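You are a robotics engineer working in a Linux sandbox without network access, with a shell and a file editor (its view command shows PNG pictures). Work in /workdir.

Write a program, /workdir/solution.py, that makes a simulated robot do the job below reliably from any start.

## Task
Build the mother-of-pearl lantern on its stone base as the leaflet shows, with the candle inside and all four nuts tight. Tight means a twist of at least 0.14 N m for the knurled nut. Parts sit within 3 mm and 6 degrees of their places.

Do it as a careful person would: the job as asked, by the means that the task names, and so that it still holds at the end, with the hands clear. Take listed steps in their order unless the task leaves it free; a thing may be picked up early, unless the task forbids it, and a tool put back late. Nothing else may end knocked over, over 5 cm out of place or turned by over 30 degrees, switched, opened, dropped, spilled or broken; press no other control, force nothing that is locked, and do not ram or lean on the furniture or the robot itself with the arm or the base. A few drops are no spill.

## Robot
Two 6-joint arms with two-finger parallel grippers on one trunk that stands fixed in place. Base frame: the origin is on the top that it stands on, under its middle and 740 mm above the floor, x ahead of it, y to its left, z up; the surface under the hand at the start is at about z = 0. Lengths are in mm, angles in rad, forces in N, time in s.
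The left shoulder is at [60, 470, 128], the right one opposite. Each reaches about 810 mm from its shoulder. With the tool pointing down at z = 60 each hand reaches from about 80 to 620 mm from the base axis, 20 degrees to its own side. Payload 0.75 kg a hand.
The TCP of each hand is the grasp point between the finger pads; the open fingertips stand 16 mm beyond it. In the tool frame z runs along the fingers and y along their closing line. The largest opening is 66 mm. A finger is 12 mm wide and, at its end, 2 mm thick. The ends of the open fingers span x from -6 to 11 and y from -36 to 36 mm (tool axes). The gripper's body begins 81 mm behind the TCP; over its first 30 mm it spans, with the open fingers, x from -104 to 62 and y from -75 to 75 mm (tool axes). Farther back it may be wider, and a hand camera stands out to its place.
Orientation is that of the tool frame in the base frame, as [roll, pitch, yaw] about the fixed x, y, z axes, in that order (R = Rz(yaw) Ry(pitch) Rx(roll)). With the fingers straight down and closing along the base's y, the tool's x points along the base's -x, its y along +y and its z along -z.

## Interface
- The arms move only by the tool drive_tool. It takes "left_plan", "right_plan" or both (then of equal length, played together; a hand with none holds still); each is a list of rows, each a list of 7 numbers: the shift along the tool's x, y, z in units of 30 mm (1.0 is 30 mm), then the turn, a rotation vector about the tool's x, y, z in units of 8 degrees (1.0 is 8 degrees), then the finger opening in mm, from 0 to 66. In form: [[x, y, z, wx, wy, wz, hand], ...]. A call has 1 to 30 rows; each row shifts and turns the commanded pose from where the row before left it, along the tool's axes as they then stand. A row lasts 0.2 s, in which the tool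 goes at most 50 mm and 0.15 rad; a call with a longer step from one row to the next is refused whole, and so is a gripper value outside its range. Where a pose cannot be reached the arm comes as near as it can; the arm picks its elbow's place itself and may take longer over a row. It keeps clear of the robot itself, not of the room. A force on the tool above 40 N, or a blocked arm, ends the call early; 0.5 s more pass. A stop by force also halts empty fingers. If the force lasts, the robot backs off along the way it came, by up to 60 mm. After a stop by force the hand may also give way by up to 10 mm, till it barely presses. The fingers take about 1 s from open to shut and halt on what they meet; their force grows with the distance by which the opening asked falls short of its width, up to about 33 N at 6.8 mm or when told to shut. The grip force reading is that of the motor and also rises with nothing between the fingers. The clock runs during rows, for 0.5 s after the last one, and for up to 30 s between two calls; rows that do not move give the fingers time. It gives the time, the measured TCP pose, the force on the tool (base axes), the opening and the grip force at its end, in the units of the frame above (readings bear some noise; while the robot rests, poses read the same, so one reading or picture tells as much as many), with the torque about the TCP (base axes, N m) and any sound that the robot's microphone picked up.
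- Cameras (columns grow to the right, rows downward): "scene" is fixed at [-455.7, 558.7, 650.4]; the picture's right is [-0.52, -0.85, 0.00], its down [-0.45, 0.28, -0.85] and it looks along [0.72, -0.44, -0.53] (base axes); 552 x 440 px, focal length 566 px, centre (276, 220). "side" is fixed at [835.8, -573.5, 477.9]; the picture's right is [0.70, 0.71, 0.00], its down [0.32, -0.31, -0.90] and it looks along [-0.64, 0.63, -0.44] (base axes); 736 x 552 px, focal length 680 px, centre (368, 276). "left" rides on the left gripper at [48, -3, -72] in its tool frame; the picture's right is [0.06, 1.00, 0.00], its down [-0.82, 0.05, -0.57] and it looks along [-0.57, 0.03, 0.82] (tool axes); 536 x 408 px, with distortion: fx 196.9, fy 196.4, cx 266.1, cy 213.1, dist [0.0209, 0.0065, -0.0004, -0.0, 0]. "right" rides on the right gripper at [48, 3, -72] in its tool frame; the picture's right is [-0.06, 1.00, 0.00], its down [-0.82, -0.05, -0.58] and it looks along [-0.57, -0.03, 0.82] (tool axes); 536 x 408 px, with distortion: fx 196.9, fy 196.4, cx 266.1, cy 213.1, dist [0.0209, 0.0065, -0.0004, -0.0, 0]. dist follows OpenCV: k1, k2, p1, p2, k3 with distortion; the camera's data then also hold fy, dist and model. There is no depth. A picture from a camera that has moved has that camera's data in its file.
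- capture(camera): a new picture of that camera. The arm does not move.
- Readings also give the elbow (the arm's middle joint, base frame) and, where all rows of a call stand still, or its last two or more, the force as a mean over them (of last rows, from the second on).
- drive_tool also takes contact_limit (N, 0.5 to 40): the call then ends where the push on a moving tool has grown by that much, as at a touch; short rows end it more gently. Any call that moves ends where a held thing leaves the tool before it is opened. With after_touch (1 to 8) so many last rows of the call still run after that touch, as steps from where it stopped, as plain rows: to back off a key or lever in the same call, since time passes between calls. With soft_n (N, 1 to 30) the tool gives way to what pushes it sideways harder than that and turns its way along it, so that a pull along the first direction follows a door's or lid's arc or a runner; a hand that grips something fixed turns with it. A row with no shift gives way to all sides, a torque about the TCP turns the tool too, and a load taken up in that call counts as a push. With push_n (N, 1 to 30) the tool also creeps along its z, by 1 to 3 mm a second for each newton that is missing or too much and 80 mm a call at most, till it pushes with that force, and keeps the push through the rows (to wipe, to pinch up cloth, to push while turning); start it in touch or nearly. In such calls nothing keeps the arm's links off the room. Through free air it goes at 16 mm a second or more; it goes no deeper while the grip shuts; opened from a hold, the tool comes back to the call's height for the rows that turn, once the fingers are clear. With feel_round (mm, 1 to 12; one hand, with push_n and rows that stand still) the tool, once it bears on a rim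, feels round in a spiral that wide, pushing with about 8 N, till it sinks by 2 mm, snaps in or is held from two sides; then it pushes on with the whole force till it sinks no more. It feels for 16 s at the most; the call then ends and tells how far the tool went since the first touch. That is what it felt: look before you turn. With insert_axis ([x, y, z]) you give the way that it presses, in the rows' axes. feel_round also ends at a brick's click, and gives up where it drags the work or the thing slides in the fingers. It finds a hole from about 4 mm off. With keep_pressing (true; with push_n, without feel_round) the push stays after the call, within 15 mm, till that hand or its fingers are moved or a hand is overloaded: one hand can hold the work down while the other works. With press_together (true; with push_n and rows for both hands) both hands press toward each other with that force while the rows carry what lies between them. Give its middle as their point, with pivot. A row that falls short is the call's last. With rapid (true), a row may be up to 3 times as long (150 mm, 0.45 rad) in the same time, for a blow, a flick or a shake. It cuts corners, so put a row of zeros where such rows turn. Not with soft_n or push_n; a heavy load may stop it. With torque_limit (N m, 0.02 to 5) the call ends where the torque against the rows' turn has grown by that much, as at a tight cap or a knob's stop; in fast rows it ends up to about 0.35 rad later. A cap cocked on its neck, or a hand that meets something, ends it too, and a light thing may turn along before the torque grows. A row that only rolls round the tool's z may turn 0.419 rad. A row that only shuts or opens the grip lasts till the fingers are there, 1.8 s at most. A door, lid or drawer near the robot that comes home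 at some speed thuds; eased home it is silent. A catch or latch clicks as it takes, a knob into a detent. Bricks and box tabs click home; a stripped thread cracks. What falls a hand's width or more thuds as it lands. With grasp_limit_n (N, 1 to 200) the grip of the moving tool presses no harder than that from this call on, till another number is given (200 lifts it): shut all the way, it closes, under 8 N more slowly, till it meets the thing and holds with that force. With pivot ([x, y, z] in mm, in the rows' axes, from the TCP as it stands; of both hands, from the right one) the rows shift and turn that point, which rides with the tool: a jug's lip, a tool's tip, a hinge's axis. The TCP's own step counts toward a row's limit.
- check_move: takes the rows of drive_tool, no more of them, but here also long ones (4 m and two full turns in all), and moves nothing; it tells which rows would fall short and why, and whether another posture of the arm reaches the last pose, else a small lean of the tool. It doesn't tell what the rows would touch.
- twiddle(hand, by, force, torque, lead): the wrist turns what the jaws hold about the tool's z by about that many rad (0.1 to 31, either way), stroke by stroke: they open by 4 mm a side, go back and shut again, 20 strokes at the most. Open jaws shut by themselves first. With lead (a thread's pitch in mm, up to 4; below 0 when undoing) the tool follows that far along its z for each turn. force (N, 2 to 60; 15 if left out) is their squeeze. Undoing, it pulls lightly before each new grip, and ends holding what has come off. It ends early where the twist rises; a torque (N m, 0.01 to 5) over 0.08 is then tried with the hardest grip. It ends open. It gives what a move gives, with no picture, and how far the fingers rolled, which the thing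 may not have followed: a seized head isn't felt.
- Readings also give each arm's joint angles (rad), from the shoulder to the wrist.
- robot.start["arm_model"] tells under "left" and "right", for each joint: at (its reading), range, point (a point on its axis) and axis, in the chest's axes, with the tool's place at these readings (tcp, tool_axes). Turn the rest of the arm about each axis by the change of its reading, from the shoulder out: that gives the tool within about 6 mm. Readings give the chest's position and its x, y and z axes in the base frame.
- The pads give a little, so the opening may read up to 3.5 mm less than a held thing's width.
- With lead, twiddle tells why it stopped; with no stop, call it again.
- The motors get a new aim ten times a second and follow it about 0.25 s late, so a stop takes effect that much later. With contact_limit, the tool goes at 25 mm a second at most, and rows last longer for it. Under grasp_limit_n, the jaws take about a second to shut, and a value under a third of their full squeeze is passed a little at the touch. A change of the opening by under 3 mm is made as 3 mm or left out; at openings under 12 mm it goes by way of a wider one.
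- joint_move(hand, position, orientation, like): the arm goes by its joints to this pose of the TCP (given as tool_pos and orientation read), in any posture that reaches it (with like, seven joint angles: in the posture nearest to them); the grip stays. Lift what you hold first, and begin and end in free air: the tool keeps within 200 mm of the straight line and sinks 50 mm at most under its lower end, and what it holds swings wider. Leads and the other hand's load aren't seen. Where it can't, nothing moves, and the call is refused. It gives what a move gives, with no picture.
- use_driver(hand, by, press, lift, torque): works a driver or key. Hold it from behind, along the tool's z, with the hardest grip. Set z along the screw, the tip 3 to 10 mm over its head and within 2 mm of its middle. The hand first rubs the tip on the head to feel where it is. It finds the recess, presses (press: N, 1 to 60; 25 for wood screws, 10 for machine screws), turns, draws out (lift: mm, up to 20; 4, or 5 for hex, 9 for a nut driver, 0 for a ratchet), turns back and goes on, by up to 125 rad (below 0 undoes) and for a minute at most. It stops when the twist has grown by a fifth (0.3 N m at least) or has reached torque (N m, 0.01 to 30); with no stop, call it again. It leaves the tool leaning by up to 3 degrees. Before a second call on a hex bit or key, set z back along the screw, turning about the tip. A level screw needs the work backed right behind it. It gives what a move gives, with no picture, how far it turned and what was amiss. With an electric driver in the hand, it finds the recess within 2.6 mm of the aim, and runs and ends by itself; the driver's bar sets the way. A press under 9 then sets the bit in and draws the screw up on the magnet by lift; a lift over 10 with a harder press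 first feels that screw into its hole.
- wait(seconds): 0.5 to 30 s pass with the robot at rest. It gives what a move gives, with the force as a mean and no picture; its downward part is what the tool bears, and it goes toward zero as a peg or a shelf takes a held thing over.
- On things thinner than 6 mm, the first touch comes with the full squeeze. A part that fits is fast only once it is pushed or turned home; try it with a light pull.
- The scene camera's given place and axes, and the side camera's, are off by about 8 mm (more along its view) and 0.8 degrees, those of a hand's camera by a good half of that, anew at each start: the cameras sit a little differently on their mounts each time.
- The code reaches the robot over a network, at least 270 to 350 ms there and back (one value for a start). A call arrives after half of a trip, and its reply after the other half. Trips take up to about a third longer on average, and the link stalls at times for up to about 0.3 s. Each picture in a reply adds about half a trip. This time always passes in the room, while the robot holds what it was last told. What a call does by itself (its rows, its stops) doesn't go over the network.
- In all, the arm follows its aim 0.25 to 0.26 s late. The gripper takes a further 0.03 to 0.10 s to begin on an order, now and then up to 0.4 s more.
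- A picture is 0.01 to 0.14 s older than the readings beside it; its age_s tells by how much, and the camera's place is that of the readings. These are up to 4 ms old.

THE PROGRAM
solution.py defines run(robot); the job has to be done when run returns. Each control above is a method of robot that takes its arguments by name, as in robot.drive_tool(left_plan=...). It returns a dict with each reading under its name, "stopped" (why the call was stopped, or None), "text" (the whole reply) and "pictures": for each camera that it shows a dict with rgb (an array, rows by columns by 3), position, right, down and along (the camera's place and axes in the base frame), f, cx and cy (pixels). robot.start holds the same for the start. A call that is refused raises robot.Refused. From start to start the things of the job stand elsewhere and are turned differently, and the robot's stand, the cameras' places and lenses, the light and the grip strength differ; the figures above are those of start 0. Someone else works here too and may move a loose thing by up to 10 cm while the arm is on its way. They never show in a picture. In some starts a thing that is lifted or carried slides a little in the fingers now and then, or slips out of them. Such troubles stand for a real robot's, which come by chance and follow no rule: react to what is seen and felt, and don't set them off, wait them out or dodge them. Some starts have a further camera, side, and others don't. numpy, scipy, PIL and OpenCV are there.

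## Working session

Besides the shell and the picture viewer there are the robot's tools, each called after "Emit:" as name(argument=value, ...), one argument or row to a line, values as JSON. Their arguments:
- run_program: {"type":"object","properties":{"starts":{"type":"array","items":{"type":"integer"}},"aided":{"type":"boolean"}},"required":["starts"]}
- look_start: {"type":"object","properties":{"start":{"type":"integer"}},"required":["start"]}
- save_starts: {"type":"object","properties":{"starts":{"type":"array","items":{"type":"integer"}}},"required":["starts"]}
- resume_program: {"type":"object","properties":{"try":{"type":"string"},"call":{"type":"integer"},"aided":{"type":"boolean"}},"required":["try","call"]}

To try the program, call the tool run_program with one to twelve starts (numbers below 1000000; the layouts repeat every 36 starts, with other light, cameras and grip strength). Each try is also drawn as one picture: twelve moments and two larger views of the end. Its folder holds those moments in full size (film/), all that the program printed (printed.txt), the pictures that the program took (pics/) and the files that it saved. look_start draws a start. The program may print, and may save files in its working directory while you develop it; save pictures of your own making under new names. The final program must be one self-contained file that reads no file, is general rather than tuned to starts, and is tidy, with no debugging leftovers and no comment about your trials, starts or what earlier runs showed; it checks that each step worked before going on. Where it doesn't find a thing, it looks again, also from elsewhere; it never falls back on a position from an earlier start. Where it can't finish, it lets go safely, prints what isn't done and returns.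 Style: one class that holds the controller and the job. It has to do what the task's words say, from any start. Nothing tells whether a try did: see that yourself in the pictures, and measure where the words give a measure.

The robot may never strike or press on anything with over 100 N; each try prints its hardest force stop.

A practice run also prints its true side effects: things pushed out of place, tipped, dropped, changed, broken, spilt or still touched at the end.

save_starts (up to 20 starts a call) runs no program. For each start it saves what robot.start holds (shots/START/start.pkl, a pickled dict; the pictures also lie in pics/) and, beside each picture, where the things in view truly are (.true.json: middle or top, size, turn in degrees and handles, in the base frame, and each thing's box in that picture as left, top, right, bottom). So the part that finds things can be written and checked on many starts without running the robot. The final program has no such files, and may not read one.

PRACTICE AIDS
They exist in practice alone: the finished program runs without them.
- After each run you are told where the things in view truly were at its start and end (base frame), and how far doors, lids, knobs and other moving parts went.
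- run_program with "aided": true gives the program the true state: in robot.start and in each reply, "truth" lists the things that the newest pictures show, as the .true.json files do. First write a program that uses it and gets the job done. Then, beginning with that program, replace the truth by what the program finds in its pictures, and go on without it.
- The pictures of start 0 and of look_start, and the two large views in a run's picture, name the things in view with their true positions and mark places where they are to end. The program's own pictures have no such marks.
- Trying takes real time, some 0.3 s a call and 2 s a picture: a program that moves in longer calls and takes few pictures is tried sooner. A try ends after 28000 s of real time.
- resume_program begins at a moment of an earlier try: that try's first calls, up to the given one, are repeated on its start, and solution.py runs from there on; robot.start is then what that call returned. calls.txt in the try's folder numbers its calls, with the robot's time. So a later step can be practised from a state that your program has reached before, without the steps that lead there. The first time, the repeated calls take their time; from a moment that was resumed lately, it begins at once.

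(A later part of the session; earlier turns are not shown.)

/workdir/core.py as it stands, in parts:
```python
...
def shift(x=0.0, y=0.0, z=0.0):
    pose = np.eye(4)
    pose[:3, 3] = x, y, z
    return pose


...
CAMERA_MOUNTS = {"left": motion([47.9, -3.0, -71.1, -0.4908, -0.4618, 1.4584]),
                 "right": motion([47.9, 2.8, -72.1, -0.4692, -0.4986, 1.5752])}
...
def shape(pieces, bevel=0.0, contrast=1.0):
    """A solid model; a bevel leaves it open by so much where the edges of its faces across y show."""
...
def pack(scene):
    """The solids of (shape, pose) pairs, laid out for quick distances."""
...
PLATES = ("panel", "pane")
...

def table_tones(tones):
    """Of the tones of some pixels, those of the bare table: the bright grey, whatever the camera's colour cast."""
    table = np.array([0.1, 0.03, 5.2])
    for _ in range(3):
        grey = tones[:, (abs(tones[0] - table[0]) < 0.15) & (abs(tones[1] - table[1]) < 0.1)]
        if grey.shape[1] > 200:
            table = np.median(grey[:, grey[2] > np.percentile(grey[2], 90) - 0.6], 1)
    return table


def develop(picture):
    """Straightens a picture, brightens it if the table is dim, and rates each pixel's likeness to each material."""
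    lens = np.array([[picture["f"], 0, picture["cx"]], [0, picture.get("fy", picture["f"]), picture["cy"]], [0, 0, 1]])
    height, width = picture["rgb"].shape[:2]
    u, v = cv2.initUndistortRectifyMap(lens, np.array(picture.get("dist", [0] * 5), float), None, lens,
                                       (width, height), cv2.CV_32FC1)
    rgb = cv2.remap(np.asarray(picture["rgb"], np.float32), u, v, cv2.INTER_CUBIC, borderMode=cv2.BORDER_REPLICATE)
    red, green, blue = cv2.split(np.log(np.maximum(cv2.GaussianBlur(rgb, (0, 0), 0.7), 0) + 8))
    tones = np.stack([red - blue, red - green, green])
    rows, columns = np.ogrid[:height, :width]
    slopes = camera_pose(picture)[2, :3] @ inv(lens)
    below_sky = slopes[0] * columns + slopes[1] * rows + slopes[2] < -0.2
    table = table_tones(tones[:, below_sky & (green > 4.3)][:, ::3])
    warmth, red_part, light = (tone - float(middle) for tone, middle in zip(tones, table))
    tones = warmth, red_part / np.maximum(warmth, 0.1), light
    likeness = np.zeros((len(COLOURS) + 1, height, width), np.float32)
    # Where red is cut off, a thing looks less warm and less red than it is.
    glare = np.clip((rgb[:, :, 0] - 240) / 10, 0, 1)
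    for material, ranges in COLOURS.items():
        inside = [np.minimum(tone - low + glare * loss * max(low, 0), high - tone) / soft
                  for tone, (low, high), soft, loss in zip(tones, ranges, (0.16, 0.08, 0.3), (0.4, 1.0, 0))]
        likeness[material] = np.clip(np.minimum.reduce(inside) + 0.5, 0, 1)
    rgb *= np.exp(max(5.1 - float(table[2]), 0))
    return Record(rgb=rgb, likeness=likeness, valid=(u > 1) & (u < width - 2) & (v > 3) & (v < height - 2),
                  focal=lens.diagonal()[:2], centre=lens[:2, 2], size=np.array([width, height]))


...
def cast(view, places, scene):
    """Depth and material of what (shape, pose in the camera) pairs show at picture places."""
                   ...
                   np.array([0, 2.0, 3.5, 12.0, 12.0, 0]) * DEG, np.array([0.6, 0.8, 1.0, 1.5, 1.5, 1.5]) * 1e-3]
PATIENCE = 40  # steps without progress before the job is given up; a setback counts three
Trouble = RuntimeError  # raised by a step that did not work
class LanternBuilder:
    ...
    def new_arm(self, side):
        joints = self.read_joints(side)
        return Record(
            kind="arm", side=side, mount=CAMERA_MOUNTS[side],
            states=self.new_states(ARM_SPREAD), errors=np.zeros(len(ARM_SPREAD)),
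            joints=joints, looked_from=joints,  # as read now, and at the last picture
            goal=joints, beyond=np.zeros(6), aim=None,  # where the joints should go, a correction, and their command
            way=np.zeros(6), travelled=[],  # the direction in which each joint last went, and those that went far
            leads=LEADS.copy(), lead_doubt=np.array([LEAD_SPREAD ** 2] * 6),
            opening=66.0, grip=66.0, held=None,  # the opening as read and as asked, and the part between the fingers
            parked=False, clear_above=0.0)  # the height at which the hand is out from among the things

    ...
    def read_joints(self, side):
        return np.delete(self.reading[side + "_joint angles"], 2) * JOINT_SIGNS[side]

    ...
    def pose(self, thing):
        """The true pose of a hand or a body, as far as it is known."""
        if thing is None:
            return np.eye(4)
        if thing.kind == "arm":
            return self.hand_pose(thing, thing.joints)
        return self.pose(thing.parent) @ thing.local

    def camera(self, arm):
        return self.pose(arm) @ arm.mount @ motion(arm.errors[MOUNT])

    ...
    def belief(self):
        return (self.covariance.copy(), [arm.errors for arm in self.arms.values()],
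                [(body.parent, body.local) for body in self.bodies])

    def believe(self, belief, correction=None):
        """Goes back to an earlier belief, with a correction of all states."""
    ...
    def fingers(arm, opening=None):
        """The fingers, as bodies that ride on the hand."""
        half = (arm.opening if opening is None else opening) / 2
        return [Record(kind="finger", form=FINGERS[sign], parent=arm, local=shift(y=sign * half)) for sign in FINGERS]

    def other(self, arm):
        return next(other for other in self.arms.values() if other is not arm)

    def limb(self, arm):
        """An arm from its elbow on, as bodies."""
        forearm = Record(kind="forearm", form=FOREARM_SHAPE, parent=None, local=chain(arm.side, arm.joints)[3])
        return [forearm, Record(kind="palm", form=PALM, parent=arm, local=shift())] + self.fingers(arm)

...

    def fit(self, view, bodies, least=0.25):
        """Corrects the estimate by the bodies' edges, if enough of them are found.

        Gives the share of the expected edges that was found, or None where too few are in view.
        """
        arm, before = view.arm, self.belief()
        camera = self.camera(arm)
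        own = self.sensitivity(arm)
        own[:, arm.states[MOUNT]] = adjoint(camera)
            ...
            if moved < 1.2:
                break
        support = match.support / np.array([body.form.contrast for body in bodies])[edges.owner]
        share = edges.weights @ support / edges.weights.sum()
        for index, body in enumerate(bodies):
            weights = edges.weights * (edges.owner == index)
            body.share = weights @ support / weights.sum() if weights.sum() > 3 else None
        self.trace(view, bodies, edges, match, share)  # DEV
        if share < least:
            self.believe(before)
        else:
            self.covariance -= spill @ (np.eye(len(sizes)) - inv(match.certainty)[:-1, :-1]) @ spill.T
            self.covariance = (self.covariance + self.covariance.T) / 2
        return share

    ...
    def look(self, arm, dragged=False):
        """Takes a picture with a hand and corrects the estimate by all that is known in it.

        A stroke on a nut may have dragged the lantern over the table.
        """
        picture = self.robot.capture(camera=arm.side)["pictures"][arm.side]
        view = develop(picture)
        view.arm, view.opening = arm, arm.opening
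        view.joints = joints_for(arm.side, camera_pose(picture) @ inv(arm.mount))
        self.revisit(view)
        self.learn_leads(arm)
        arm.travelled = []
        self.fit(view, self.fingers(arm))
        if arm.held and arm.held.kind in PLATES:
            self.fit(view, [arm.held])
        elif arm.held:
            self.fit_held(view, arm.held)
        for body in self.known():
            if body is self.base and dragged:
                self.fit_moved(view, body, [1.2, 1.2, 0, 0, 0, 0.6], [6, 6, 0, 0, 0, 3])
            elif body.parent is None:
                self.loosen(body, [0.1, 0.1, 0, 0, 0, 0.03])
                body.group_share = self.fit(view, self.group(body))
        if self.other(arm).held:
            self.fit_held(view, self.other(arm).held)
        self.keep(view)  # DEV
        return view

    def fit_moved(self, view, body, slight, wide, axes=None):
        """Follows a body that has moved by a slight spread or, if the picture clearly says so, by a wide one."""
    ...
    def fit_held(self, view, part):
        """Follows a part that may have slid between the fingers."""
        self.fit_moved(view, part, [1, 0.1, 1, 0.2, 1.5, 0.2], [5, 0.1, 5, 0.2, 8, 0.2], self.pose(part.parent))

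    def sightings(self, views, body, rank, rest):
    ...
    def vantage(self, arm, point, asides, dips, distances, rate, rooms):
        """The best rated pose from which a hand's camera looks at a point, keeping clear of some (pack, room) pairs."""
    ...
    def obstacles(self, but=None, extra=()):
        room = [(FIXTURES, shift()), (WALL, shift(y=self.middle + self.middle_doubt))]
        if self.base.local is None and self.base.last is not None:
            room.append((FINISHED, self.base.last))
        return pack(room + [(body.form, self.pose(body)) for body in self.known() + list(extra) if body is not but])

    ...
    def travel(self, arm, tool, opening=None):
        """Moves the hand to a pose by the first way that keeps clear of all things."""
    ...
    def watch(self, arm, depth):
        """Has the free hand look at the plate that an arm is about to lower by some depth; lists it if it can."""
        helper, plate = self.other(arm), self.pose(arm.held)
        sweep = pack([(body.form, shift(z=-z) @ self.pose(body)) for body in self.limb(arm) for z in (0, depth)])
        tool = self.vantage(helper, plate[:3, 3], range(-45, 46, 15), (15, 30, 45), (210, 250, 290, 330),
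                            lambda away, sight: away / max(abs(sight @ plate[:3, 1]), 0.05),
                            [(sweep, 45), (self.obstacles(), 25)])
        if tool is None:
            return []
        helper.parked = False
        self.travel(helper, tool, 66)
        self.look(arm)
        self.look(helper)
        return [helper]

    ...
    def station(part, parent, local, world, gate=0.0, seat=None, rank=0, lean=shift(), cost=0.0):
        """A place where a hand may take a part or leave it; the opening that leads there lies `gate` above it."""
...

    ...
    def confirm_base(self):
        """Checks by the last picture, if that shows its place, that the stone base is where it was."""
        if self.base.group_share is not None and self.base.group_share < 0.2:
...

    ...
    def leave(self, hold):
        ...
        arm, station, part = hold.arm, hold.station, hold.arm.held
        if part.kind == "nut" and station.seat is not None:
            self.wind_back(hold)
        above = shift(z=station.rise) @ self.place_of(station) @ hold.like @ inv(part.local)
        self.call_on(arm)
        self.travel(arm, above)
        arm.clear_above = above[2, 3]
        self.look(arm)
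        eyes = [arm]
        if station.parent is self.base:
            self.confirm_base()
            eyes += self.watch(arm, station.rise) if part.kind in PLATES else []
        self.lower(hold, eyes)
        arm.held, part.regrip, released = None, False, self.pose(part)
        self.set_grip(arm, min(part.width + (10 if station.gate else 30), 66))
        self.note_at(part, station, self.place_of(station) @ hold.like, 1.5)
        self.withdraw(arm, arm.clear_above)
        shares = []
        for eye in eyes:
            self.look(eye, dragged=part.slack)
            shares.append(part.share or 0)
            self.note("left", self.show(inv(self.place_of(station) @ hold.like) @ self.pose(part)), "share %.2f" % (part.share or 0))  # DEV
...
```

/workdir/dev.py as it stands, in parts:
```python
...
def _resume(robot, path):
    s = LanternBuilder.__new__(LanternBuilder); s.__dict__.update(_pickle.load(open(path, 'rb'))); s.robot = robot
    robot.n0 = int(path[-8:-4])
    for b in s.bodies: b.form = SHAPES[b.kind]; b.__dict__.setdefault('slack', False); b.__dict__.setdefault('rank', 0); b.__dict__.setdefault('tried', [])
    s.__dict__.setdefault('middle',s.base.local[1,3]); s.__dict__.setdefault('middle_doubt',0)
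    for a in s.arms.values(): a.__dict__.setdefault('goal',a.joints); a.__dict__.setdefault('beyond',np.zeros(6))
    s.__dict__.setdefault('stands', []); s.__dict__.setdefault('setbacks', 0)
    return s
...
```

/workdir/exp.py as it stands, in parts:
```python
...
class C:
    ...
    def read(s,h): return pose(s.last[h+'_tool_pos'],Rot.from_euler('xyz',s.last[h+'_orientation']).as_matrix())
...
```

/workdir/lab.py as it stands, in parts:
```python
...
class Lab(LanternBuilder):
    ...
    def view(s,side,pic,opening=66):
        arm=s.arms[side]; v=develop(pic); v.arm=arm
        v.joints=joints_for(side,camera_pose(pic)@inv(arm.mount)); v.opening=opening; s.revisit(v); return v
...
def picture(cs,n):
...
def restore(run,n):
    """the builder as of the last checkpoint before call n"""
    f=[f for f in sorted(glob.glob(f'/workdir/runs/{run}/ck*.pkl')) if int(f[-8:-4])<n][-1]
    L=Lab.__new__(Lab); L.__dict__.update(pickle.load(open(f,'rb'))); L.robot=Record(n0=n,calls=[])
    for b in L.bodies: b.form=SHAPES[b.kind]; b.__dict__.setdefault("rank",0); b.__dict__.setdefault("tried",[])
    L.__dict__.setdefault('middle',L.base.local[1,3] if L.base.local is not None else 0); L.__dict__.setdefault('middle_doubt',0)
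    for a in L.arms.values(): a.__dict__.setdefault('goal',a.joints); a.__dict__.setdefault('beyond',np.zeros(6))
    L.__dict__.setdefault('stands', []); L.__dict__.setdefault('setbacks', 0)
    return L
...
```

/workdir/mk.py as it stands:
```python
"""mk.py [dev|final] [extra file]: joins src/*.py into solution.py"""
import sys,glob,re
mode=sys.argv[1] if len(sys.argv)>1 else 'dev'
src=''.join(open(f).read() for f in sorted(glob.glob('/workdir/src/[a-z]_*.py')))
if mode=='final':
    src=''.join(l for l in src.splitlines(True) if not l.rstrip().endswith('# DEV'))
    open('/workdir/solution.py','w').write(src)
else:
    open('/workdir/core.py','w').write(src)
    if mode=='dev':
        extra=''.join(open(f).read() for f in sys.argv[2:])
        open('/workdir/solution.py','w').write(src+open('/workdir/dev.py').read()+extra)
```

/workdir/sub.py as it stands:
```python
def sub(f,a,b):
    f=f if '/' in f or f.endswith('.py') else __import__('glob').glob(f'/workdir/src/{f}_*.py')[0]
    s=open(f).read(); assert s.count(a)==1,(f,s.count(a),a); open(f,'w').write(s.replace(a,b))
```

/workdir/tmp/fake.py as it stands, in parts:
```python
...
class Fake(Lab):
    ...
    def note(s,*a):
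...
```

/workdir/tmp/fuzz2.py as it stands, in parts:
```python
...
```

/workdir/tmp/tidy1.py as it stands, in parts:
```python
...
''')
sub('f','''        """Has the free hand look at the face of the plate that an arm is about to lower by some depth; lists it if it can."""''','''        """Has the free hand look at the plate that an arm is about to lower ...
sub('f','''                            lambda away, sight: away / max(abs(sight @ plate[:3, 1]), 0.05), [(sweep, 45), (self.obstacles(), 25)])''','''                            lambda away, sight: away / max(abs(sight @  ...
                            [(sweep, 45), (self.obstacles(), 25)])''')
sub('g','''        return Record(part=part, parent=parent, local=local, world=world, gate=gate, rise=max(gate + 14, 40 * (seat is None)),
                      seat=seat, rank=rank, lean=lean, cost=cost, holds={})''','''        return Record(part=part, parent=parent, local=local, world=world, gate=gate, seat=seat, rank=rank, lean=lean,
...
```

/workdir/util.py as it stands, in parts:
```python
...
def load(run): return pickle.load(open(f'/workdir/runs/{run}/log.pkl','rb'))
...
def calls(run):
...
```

View /workdir/tmp/a.jpg

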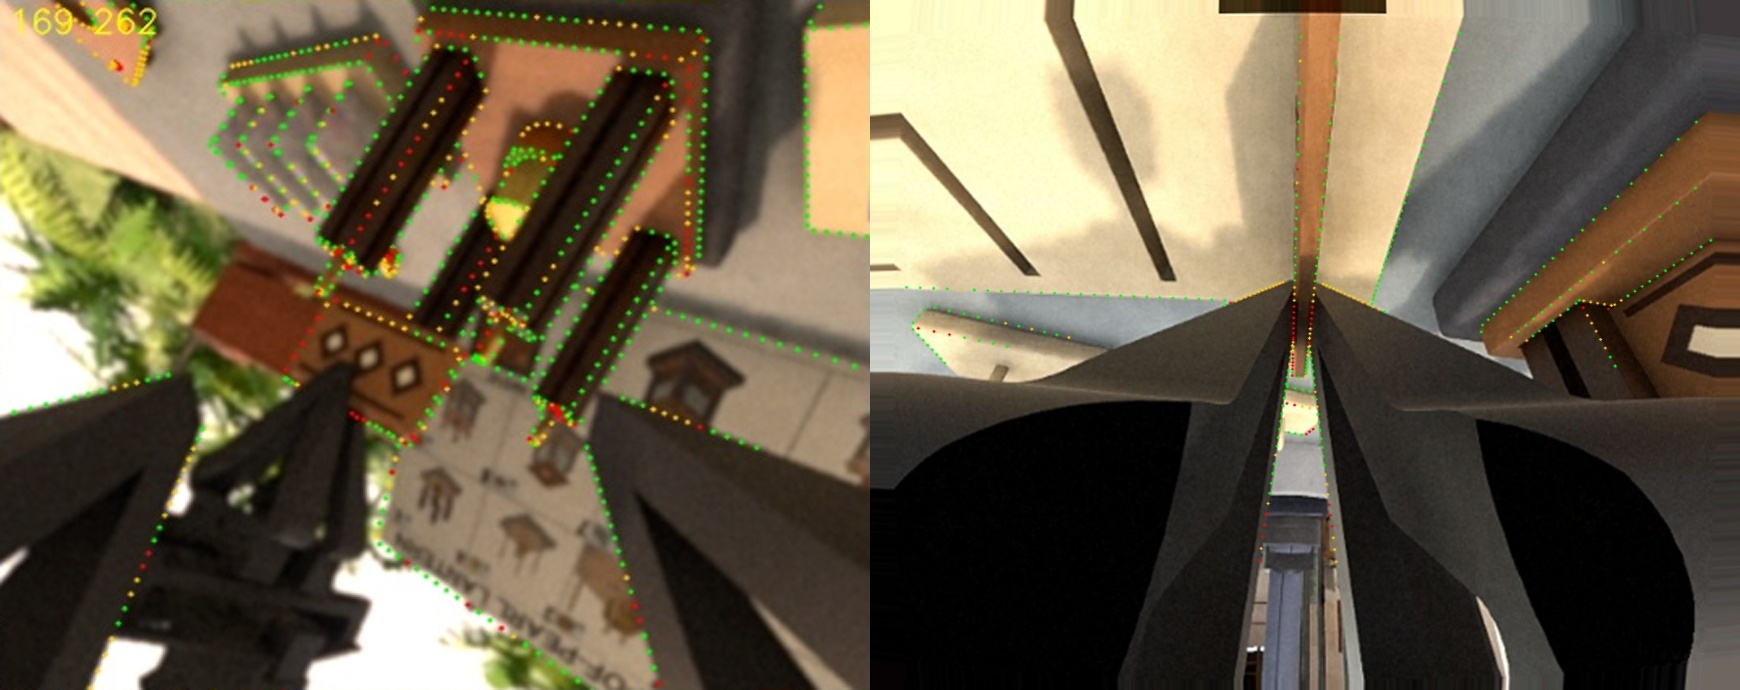

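```bash
cd /workdir; python - <<'E'
from sub import sub
sub('c','''def table_tones(tones):
    """Of the tones of some pixels, those of the bare table: the bright grey, whatever the camera's colour cast."""
    table = np.array([0.1, 0.03, 5.2])
    for _ in range(3):
        grey = tones[:, (abs(tones[0] - table[0]) < 0.15) & (abs(tones[1] - table[1]) < 0.1)]
        if grey.shape[1] > 200:
            table = np.median(grey[:, grey[2] > np.percentile(grey[2], 90) - 0.6], 1)
    return table


def develop(picture):
    """Straightens a picture, brightens it if the table is dim, and rates each pixel's likeness to each material."""
''','''def table_tones(tones, usual):
    """The tones of the bare table, given those of some pixels: the bright grey that is near its usual tones."""
    grey = tones[:, (abs(tones[0] - usual[0]) < 0.14) & (abs(tones[1] - usual[1]) < 0.1) & (tones[2] > 4.3)]
    return np.median(grey[:, grey[2] > np.percentile(grey[2], 90) - 0.6], 1) if grey.shape[1] > 500 else usual


def develop(picture, usual):
    """Straightens a picture, brightens it if the table is dim, and rates each pixel's likeness to each material."""
''')
sub('c','''    below_sky = slopes[0] * columns + slopes[1] * rows + slopes[2] < -0.2
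    table = table_tones(tones[:, below_sky & (green > 4.3)][:, ::3])
''','''    table = table_tones(tones[:, slopes[0] * columns + slopes[1] * rows + slopes[2] < -0.2], usual)  # not the sky
''')
sub('c','''    return Record(rgb=rgb, likeness=likeness, valid=(u > 1) & (u < width - 2) & (v > 3) & (v < height - 2),
                  focal=lens.diagonal()[:2], centre=lens[:2, 2], size=np.array([width, height]))''','''    return Record(rgb=rgb, likeness=likeness, valid=(u > 1) & (u < width - 2) & (v > 3) & (v < height - 2),
                  focal=lens.diagonal()[:2], centre=lens[:2, 2], size=np.array([width, height]), table=table)''')
sub('d','''        joints = self.read_joints(side)
        return Record(
            kind="arm", side=side, mount=CAMERA_MOUNTS[side],
''','''        joints, table = self.read_joints(side), (0.1, 0.03, 5.2)
        for _ in range(3):
            table = develop(self.reading["pictures"][side], table).table
        return Record(
            kind="arm", side=side, mount=CAMERA_MOUNTS[side], table=table,  # the tones in which its camera shows that
''')
sub('e','view = develop(picture)','view = develop(picture, arm.table)')
sub('e','''        """Follows a part that may have slid between the fingers."""
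        self.fit_moved(view, part, [1, 0.1, 1, 0.2, 1.5, 0.2], [5, 0.1, 5, 0.2, 8, 0.2], self.pose(part.parent))
''','''        """Follows a part that may have slid between the fingers, if the picture shows it well enough."""
        before = self.belief()
        self.fit_moved(view, part, [1, 0.1, 1, 0.2, 1.5, 0.2], [5, 0.1, 5, 0.2, 8, 0.2], self.pose(part.parent))
        if part.group_share < LEAST_SHARE:
            self.believe(before)
''')
sub('d','def fit(self, view, bodies, least=0.25):','def fit(self, view, bodies):')
sub('d','if share < least:','if share < LEAST_SHARE:')
sub('d','''PATIENCE = 40''','''LEAST_SHARE = 0.25  # of a thing's edges that a picture has to show for it to count
PATIENCE = 40''')
sub('f','''        helper, plate = self.other(arm), self.pose(arm.held)
        sweep = pack([(body.form, shift(z=-z) @ self.pose(body)) for body in self.limb(arm) for z in (0, depth)])
        tool = self.vantage(helper, plate[:3, 3], range(-45, 46, 15), (15, 30, 45), (210, 250, 290, 330),
                            lambda away, sight: away / max(abs(sight @ plate[:3, 1]), 0.05),
                            [(sweep, 45), (self.obstacles(), 25)])
        if tool is None:
            return []
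        helper.parked = False
        self.travel(helper, tool, 66)
        self.look(arm)
        self.look(helper)
        return [helper]''','''        helper, plate, sights = self.other(arm), self.pose(arm.held), []
        sweep = pack([(body.form, shift(z=-z) @ self.pose(body)) for body in self.limb(arm) for z in (0, depth)])

        def rate(away, sight):
            return away / max(abs(sight @ plate[:3, 1]), 0.05) + 200 * sum(sight @ poor > 0.95 for poor in sights)

        while len(sights) < 3:
            tool = self.vantage(helper, plate[:3, 3], range(-45, 46, 15), (15, 30, 45), (210, 250, 290, 330), rate,
                                [(sweep, 45), (self.obstacles(), 25)])
            if tool is None:
                break
            helper.parked = False
            self.travel(helper, tool, 66)
            self.look(arm)
            self.look(helper)
            sight = plate[:3, 3] - self.camera(helper)[:3, 3]
            sights.append(sight / norm(sight))
            self.note("watch share %.2f" % arm.held.group_share, sights[-1].round(2))  # DEV
            if arm.held.group_share > 0.35:
                break
        return [helper] if sights else []''')
sub('f','''"""Has the free hand look at the plate that an arm is about to lower by some depth; lists it if it can."""''','''"""Has the free hand look at the plate that an arm is about to lower by some depth; lists that hand if it can.

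        Where the plate does not stand out from what lies behind it, the hand tries another side.
        """''')
sub('h','''        eyes = [arm]
        if station.parent is self.base:
            self.confirm_base()
            eyes += self.watch(arm, station.rise) if part.kind in PLATES else []
''','''        eyes = [arm]
        if station.parent is self.base:
            self.confirm_base()
        if part.kind in PLATES and (station.parent is self.base or station.parent and self.setbacks):
            eyes += self.watch(arm, station.rise)
''')
s=open('lab.py').read()
s=s.replace("v=develop(pic)","v=develop(pic,arm.table)").replace("    L.__dict__.setdefault('stands', [])","    for a in L.arms.values(): a.__dict__.setdefault('table',Lab(calls(run)[0]).arms[a.side].table)\n    L.__dict__.setdefault('stands', [])")
open('lab.py','w').write(s)
s=open('dev.py').read()
s=s.replace("    s.__dict__.setdefault('stands', [])","    for a in s.arms.values(): a.__dict__.setdefault('table',(0.08,0.02,5.1))\n    s.__dict__.setdefault('stands', [])")
open('dev.py','w').write(s)
E
grep -n "least=\|develop(" src/*.py tmp/fake.py tmp/fuzz*.py; cat tmp/fake.py; python mk.py core; python tmp/st4.py; cat > tmp/st6.py <<'E'
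import sys; sys.path[:0]=['/workdir']
from lab import *
import core,collections
out=pickle.load(open('tmp/st3.pkl','rb')); G=collections.defaultdict(list); cur=None; T={}
for o in out:
    if o[0]!=cur: cur=o[0]; st,cs=calls(cur); L=Lab(st)
    T[o[0],o[2]]=L.arms[o[2]].table
    t=develop(picture(cs,o[1])[1],L.arms[o[2]].table).table; G[o[0],o[2]].append((*t,*(t-o[4]),o[1]))
for k,v in G.items():
    v=np.array(v); m=np.median(v,0); bad=v[abs(v[:,:2]-m[:2]).max(1)>0.08]
    if len(bad) or abs(m[3:6]).max()>0.02 or abs(T[k]-m[:3])[:2].max()>0.03: print(k,T[k],m[:6],bad[:,[0,1,2,6]].round(2).tolist())
E
python tmp/st6.py | cut -c1-300
```

```text
src/c_pictures.py:17:def develop(picture, usual):
src/d_filter.py:45:            table = develop(self.reading["pictures"][side], table).table
src/e_seeing.py:36:        view = develop(picture, arm.table)
import sys; sys.path[:0]=['/workdir']
from lab import *
class Fake(Lab):
    def follow(s,arm,path,opening=None,learn=True):
        arm.joints=path[-1]; arm.opening=arm.opening if opening is None else opening; s.rows+=len(path)
    def set_grip(s,arm,o): arm.opening=o or s.width; s.reading={arm.side+'_finger_force':0}
    def look(s,arm,dragged=False):
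        for b in s.bodies: b.share=b.group_share=0.7
    def restate(s,arm): pass
    def catch_thread(s,arm,seat,grip): arm.joints=np.r_[arm.joints[:5],2.7]; return True
    def roll(s,arm,w,*a,**k): arm.joints=np.r_[arm.joints[:5],w]; return w>0
    def firm_up(s,arm):
        for n in s.all("nut"):
            if n.slack: n.local=PARTS["nut"].seats[n.seat]
        return 0.3
    def take(s,h): s.width=h.grasp.width; super().take(h)
    def note(s,*a):
        if a[0] in('TAKE','LEAVE','TROUBLE'):
            s.moves_+=1
            if a[0]=='TROUBLE': pickle.dump({k:v for k,v in s.__dict__.items() if k!='robot'},open('/workdir/tmp/stuck%s.pkl'%s.key,'wb')); raise SystemError(a[1])
            if s.verbose: print(*a)
            elif a[0]=='LEAVE' and a[1].startswith('nut') and s.key=='x': print(*a)
            elif a[0]=='LEAVE': s.log.append(a[1][:5].strip()+a[2][0].upper()+a[3][5:]+('' if 'seat None' not in a[4] else '*')+('' if a[4].endswith('drop 0') else 'd'+a[4].split()[-1]))
def sim(lay,verbose,key):
    L=Fake(start_of(0)); L.key=key; L.verbose=verbose; L.rows=L.moves_=0; L.log=[]
    for b in L.bodies:
        if b.name in lay: b.local=lay[b.name]
    for a in L.arms.values(): a.joints=joints_for(a.side,outward_pose(a.side,*PARKED))
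    t=time.time(); L.middle,L.middle_doubt=L.base.local[1,3],0
    try: L.make_room(); L.build(); r='ok'
    except (RuntimeError,SystemError) as e: r=str(e)
    return '%s moves %d rows %d %.0fs\n   '%(r,L.moves_,L.rows,time.time()-t)+' '.join(L.log)
if __name__=='__main__':
    lays=pickle.load(open('/workdir/tmp/layouts.pkl','rb'))
    for k,lay in lays.items():
        if len(sys.argv)==1 or k.split('start')[1] in sys.argv[1:]: print(k,lay['base 1'][:2,3].round(),sim(lay,len(sys.argv)==2,k.split('start')[1]),flush=True)
024_start149 642 pane 0.53/0.50 0.52/0.53 0.51/0.54 0.53/0.56 0.46/0.51 (0.1 0.1 0.8 | 0.2 0.0 -0.2)
024_start150 515 panel 0.63/0.39 0.73/0.40 0.73/0.40 0.67/0.41 0.32/0.39 (0.3 -0.2 -0.1 | -0.2 -0.5 0.2)
024_start150 583 pane 0.64/0.49 0.52/0.48 0.50/0.49 0.48/0.49 0.64/0.48 (-1.3 -0.2 0.9 | -0.1 1.7 -0.2)
024_start153 505 panel 0.47/0.40 0.51/0.40 0.47/0.41 0.38/0.41 0.29/0.36 (0.7 -0.6 -0.8 | -0.7 -1.2 -0.0)
024_start153 570 pane 0.45/0.44 0.36/0.44 0.40/0.43 0.45/0.43 0.47/0.39 (-1.2 -0.3 0.3 | -0.1 1.2 -0.2)
024_start161 499 pane 0.64/0.56 0.63/0.59 0.61/0.59 0.52/0.57 0.55/0.55 (-0.1 0.0 0.4 | -0.0 0.9 0.2)
026_start169 262 panel 0.32/0.42 0.30/0.41 0.41/0.42 0.35/0.43 0.41/0.40 (-0.8 0.1 -6.5 | 0.1 1.6 -0.3)
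026_start169 463 pane 0.62/0.38 0.55/0.40 0.64/0.39 0.53/0.39 0.76/0.40 (0.3 -0.1 0.7 | 0.3 0.4 -0.3)
026_start169 495 pane 0.53/0.46 0.58/0.48 0.51/0.46 0.48/0.45 0.48/0.44 (-0.2 -0.1 0.2 | 0.2 0.3 -0.5)
028_start192 464 pane 0.49/0.45 0.39/0.48 0.49/0.48 0.49/0.48 0.47/0.47 (-1.8 -0.2 1.4 | 0.1 1.6 -0.3)
028_start198 457 pane 0.61/0.50 0.51/0.50 0.62/0.50 0.58/0.52 0.61/0.51 0.56/0.53 0.63/0.52 0.62/0.50 0.61/0.50 0.61/0.49 0.61/0.51 (1.3 -0.9 0.8 | -0.3 -1.1 -1.0)
024_start159 522 pane 0.41/0.51 0.39/0.52 0.39/0.51 0.40/0.51 0.41/0.51 0.37/0.48 0.46/0.49 0.61/0.46 (0.7 -0.2 -0.3 | -0.1 -1.5 -0.3)
('024_start150', 'right') [0.15 0.03 5.04] [ 0.11  0.01  5.07  0.01  0.01 -0.03] []
('024_start157', 'left') [0.1  0.03 5.17] [0.1  0.03 5.23 0.   0.   0.  ] [[0.02, -0.01, 4.59, 891.0], [0.01, -0.01, 4.89, 1071.0]]
('026_start169', 'left') [0.24 0.1  5.12] [0.25 0.11 4.98 0.07 0.04 0.29] []
('026_start175', 'right') [ 0.08 -0.01  5.06] [ 0.05 -0.03  5.11  0.    0.    0.  ] []
('028_start186', 'right') [0.14 0.04 5.33] [ 0.11  0.02  5.3   0.    0.   -0.  ] []
```

```bash
cd /workdir; grep -c "ok moves" tmp/fuzzC.txt; grep -v "ok moves" tmp/fuzzC.txt | head -5; pkill -f fuzz2.py; python mk.py core; sed -i 's/for b in s.bodies: b.share=b.group_share=0.7/for b in s.bodies: b.share=b.group_share=0.7/' tmp/fake.py; timeout 300 python tmp/fuzz.py r3 2>&1 | tail -3 | cut -c1-300; python mk.py dev; rm -rf tmp/src_029; cp -r src tmp/src_029; awk 'length>120' src/*.py | grep -v "# DEV"
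```

```text
51
TAKE cowl 1 right tilt 0 [160.   0.   0.] seat None q [ 1.36  0.53  1.42 -0.    1.2   0.05] cost 0.0 drop 0
LEAVE cowl 1 right tilt 0 [ 333. -100.  138.] seat 0 q [ 0.94  0.36  1.22  0.    1.56 -0.12] cost 0.0 drop 0
r3 [ 333. -100.] ok moves 52 rows 3400 54s |   
```

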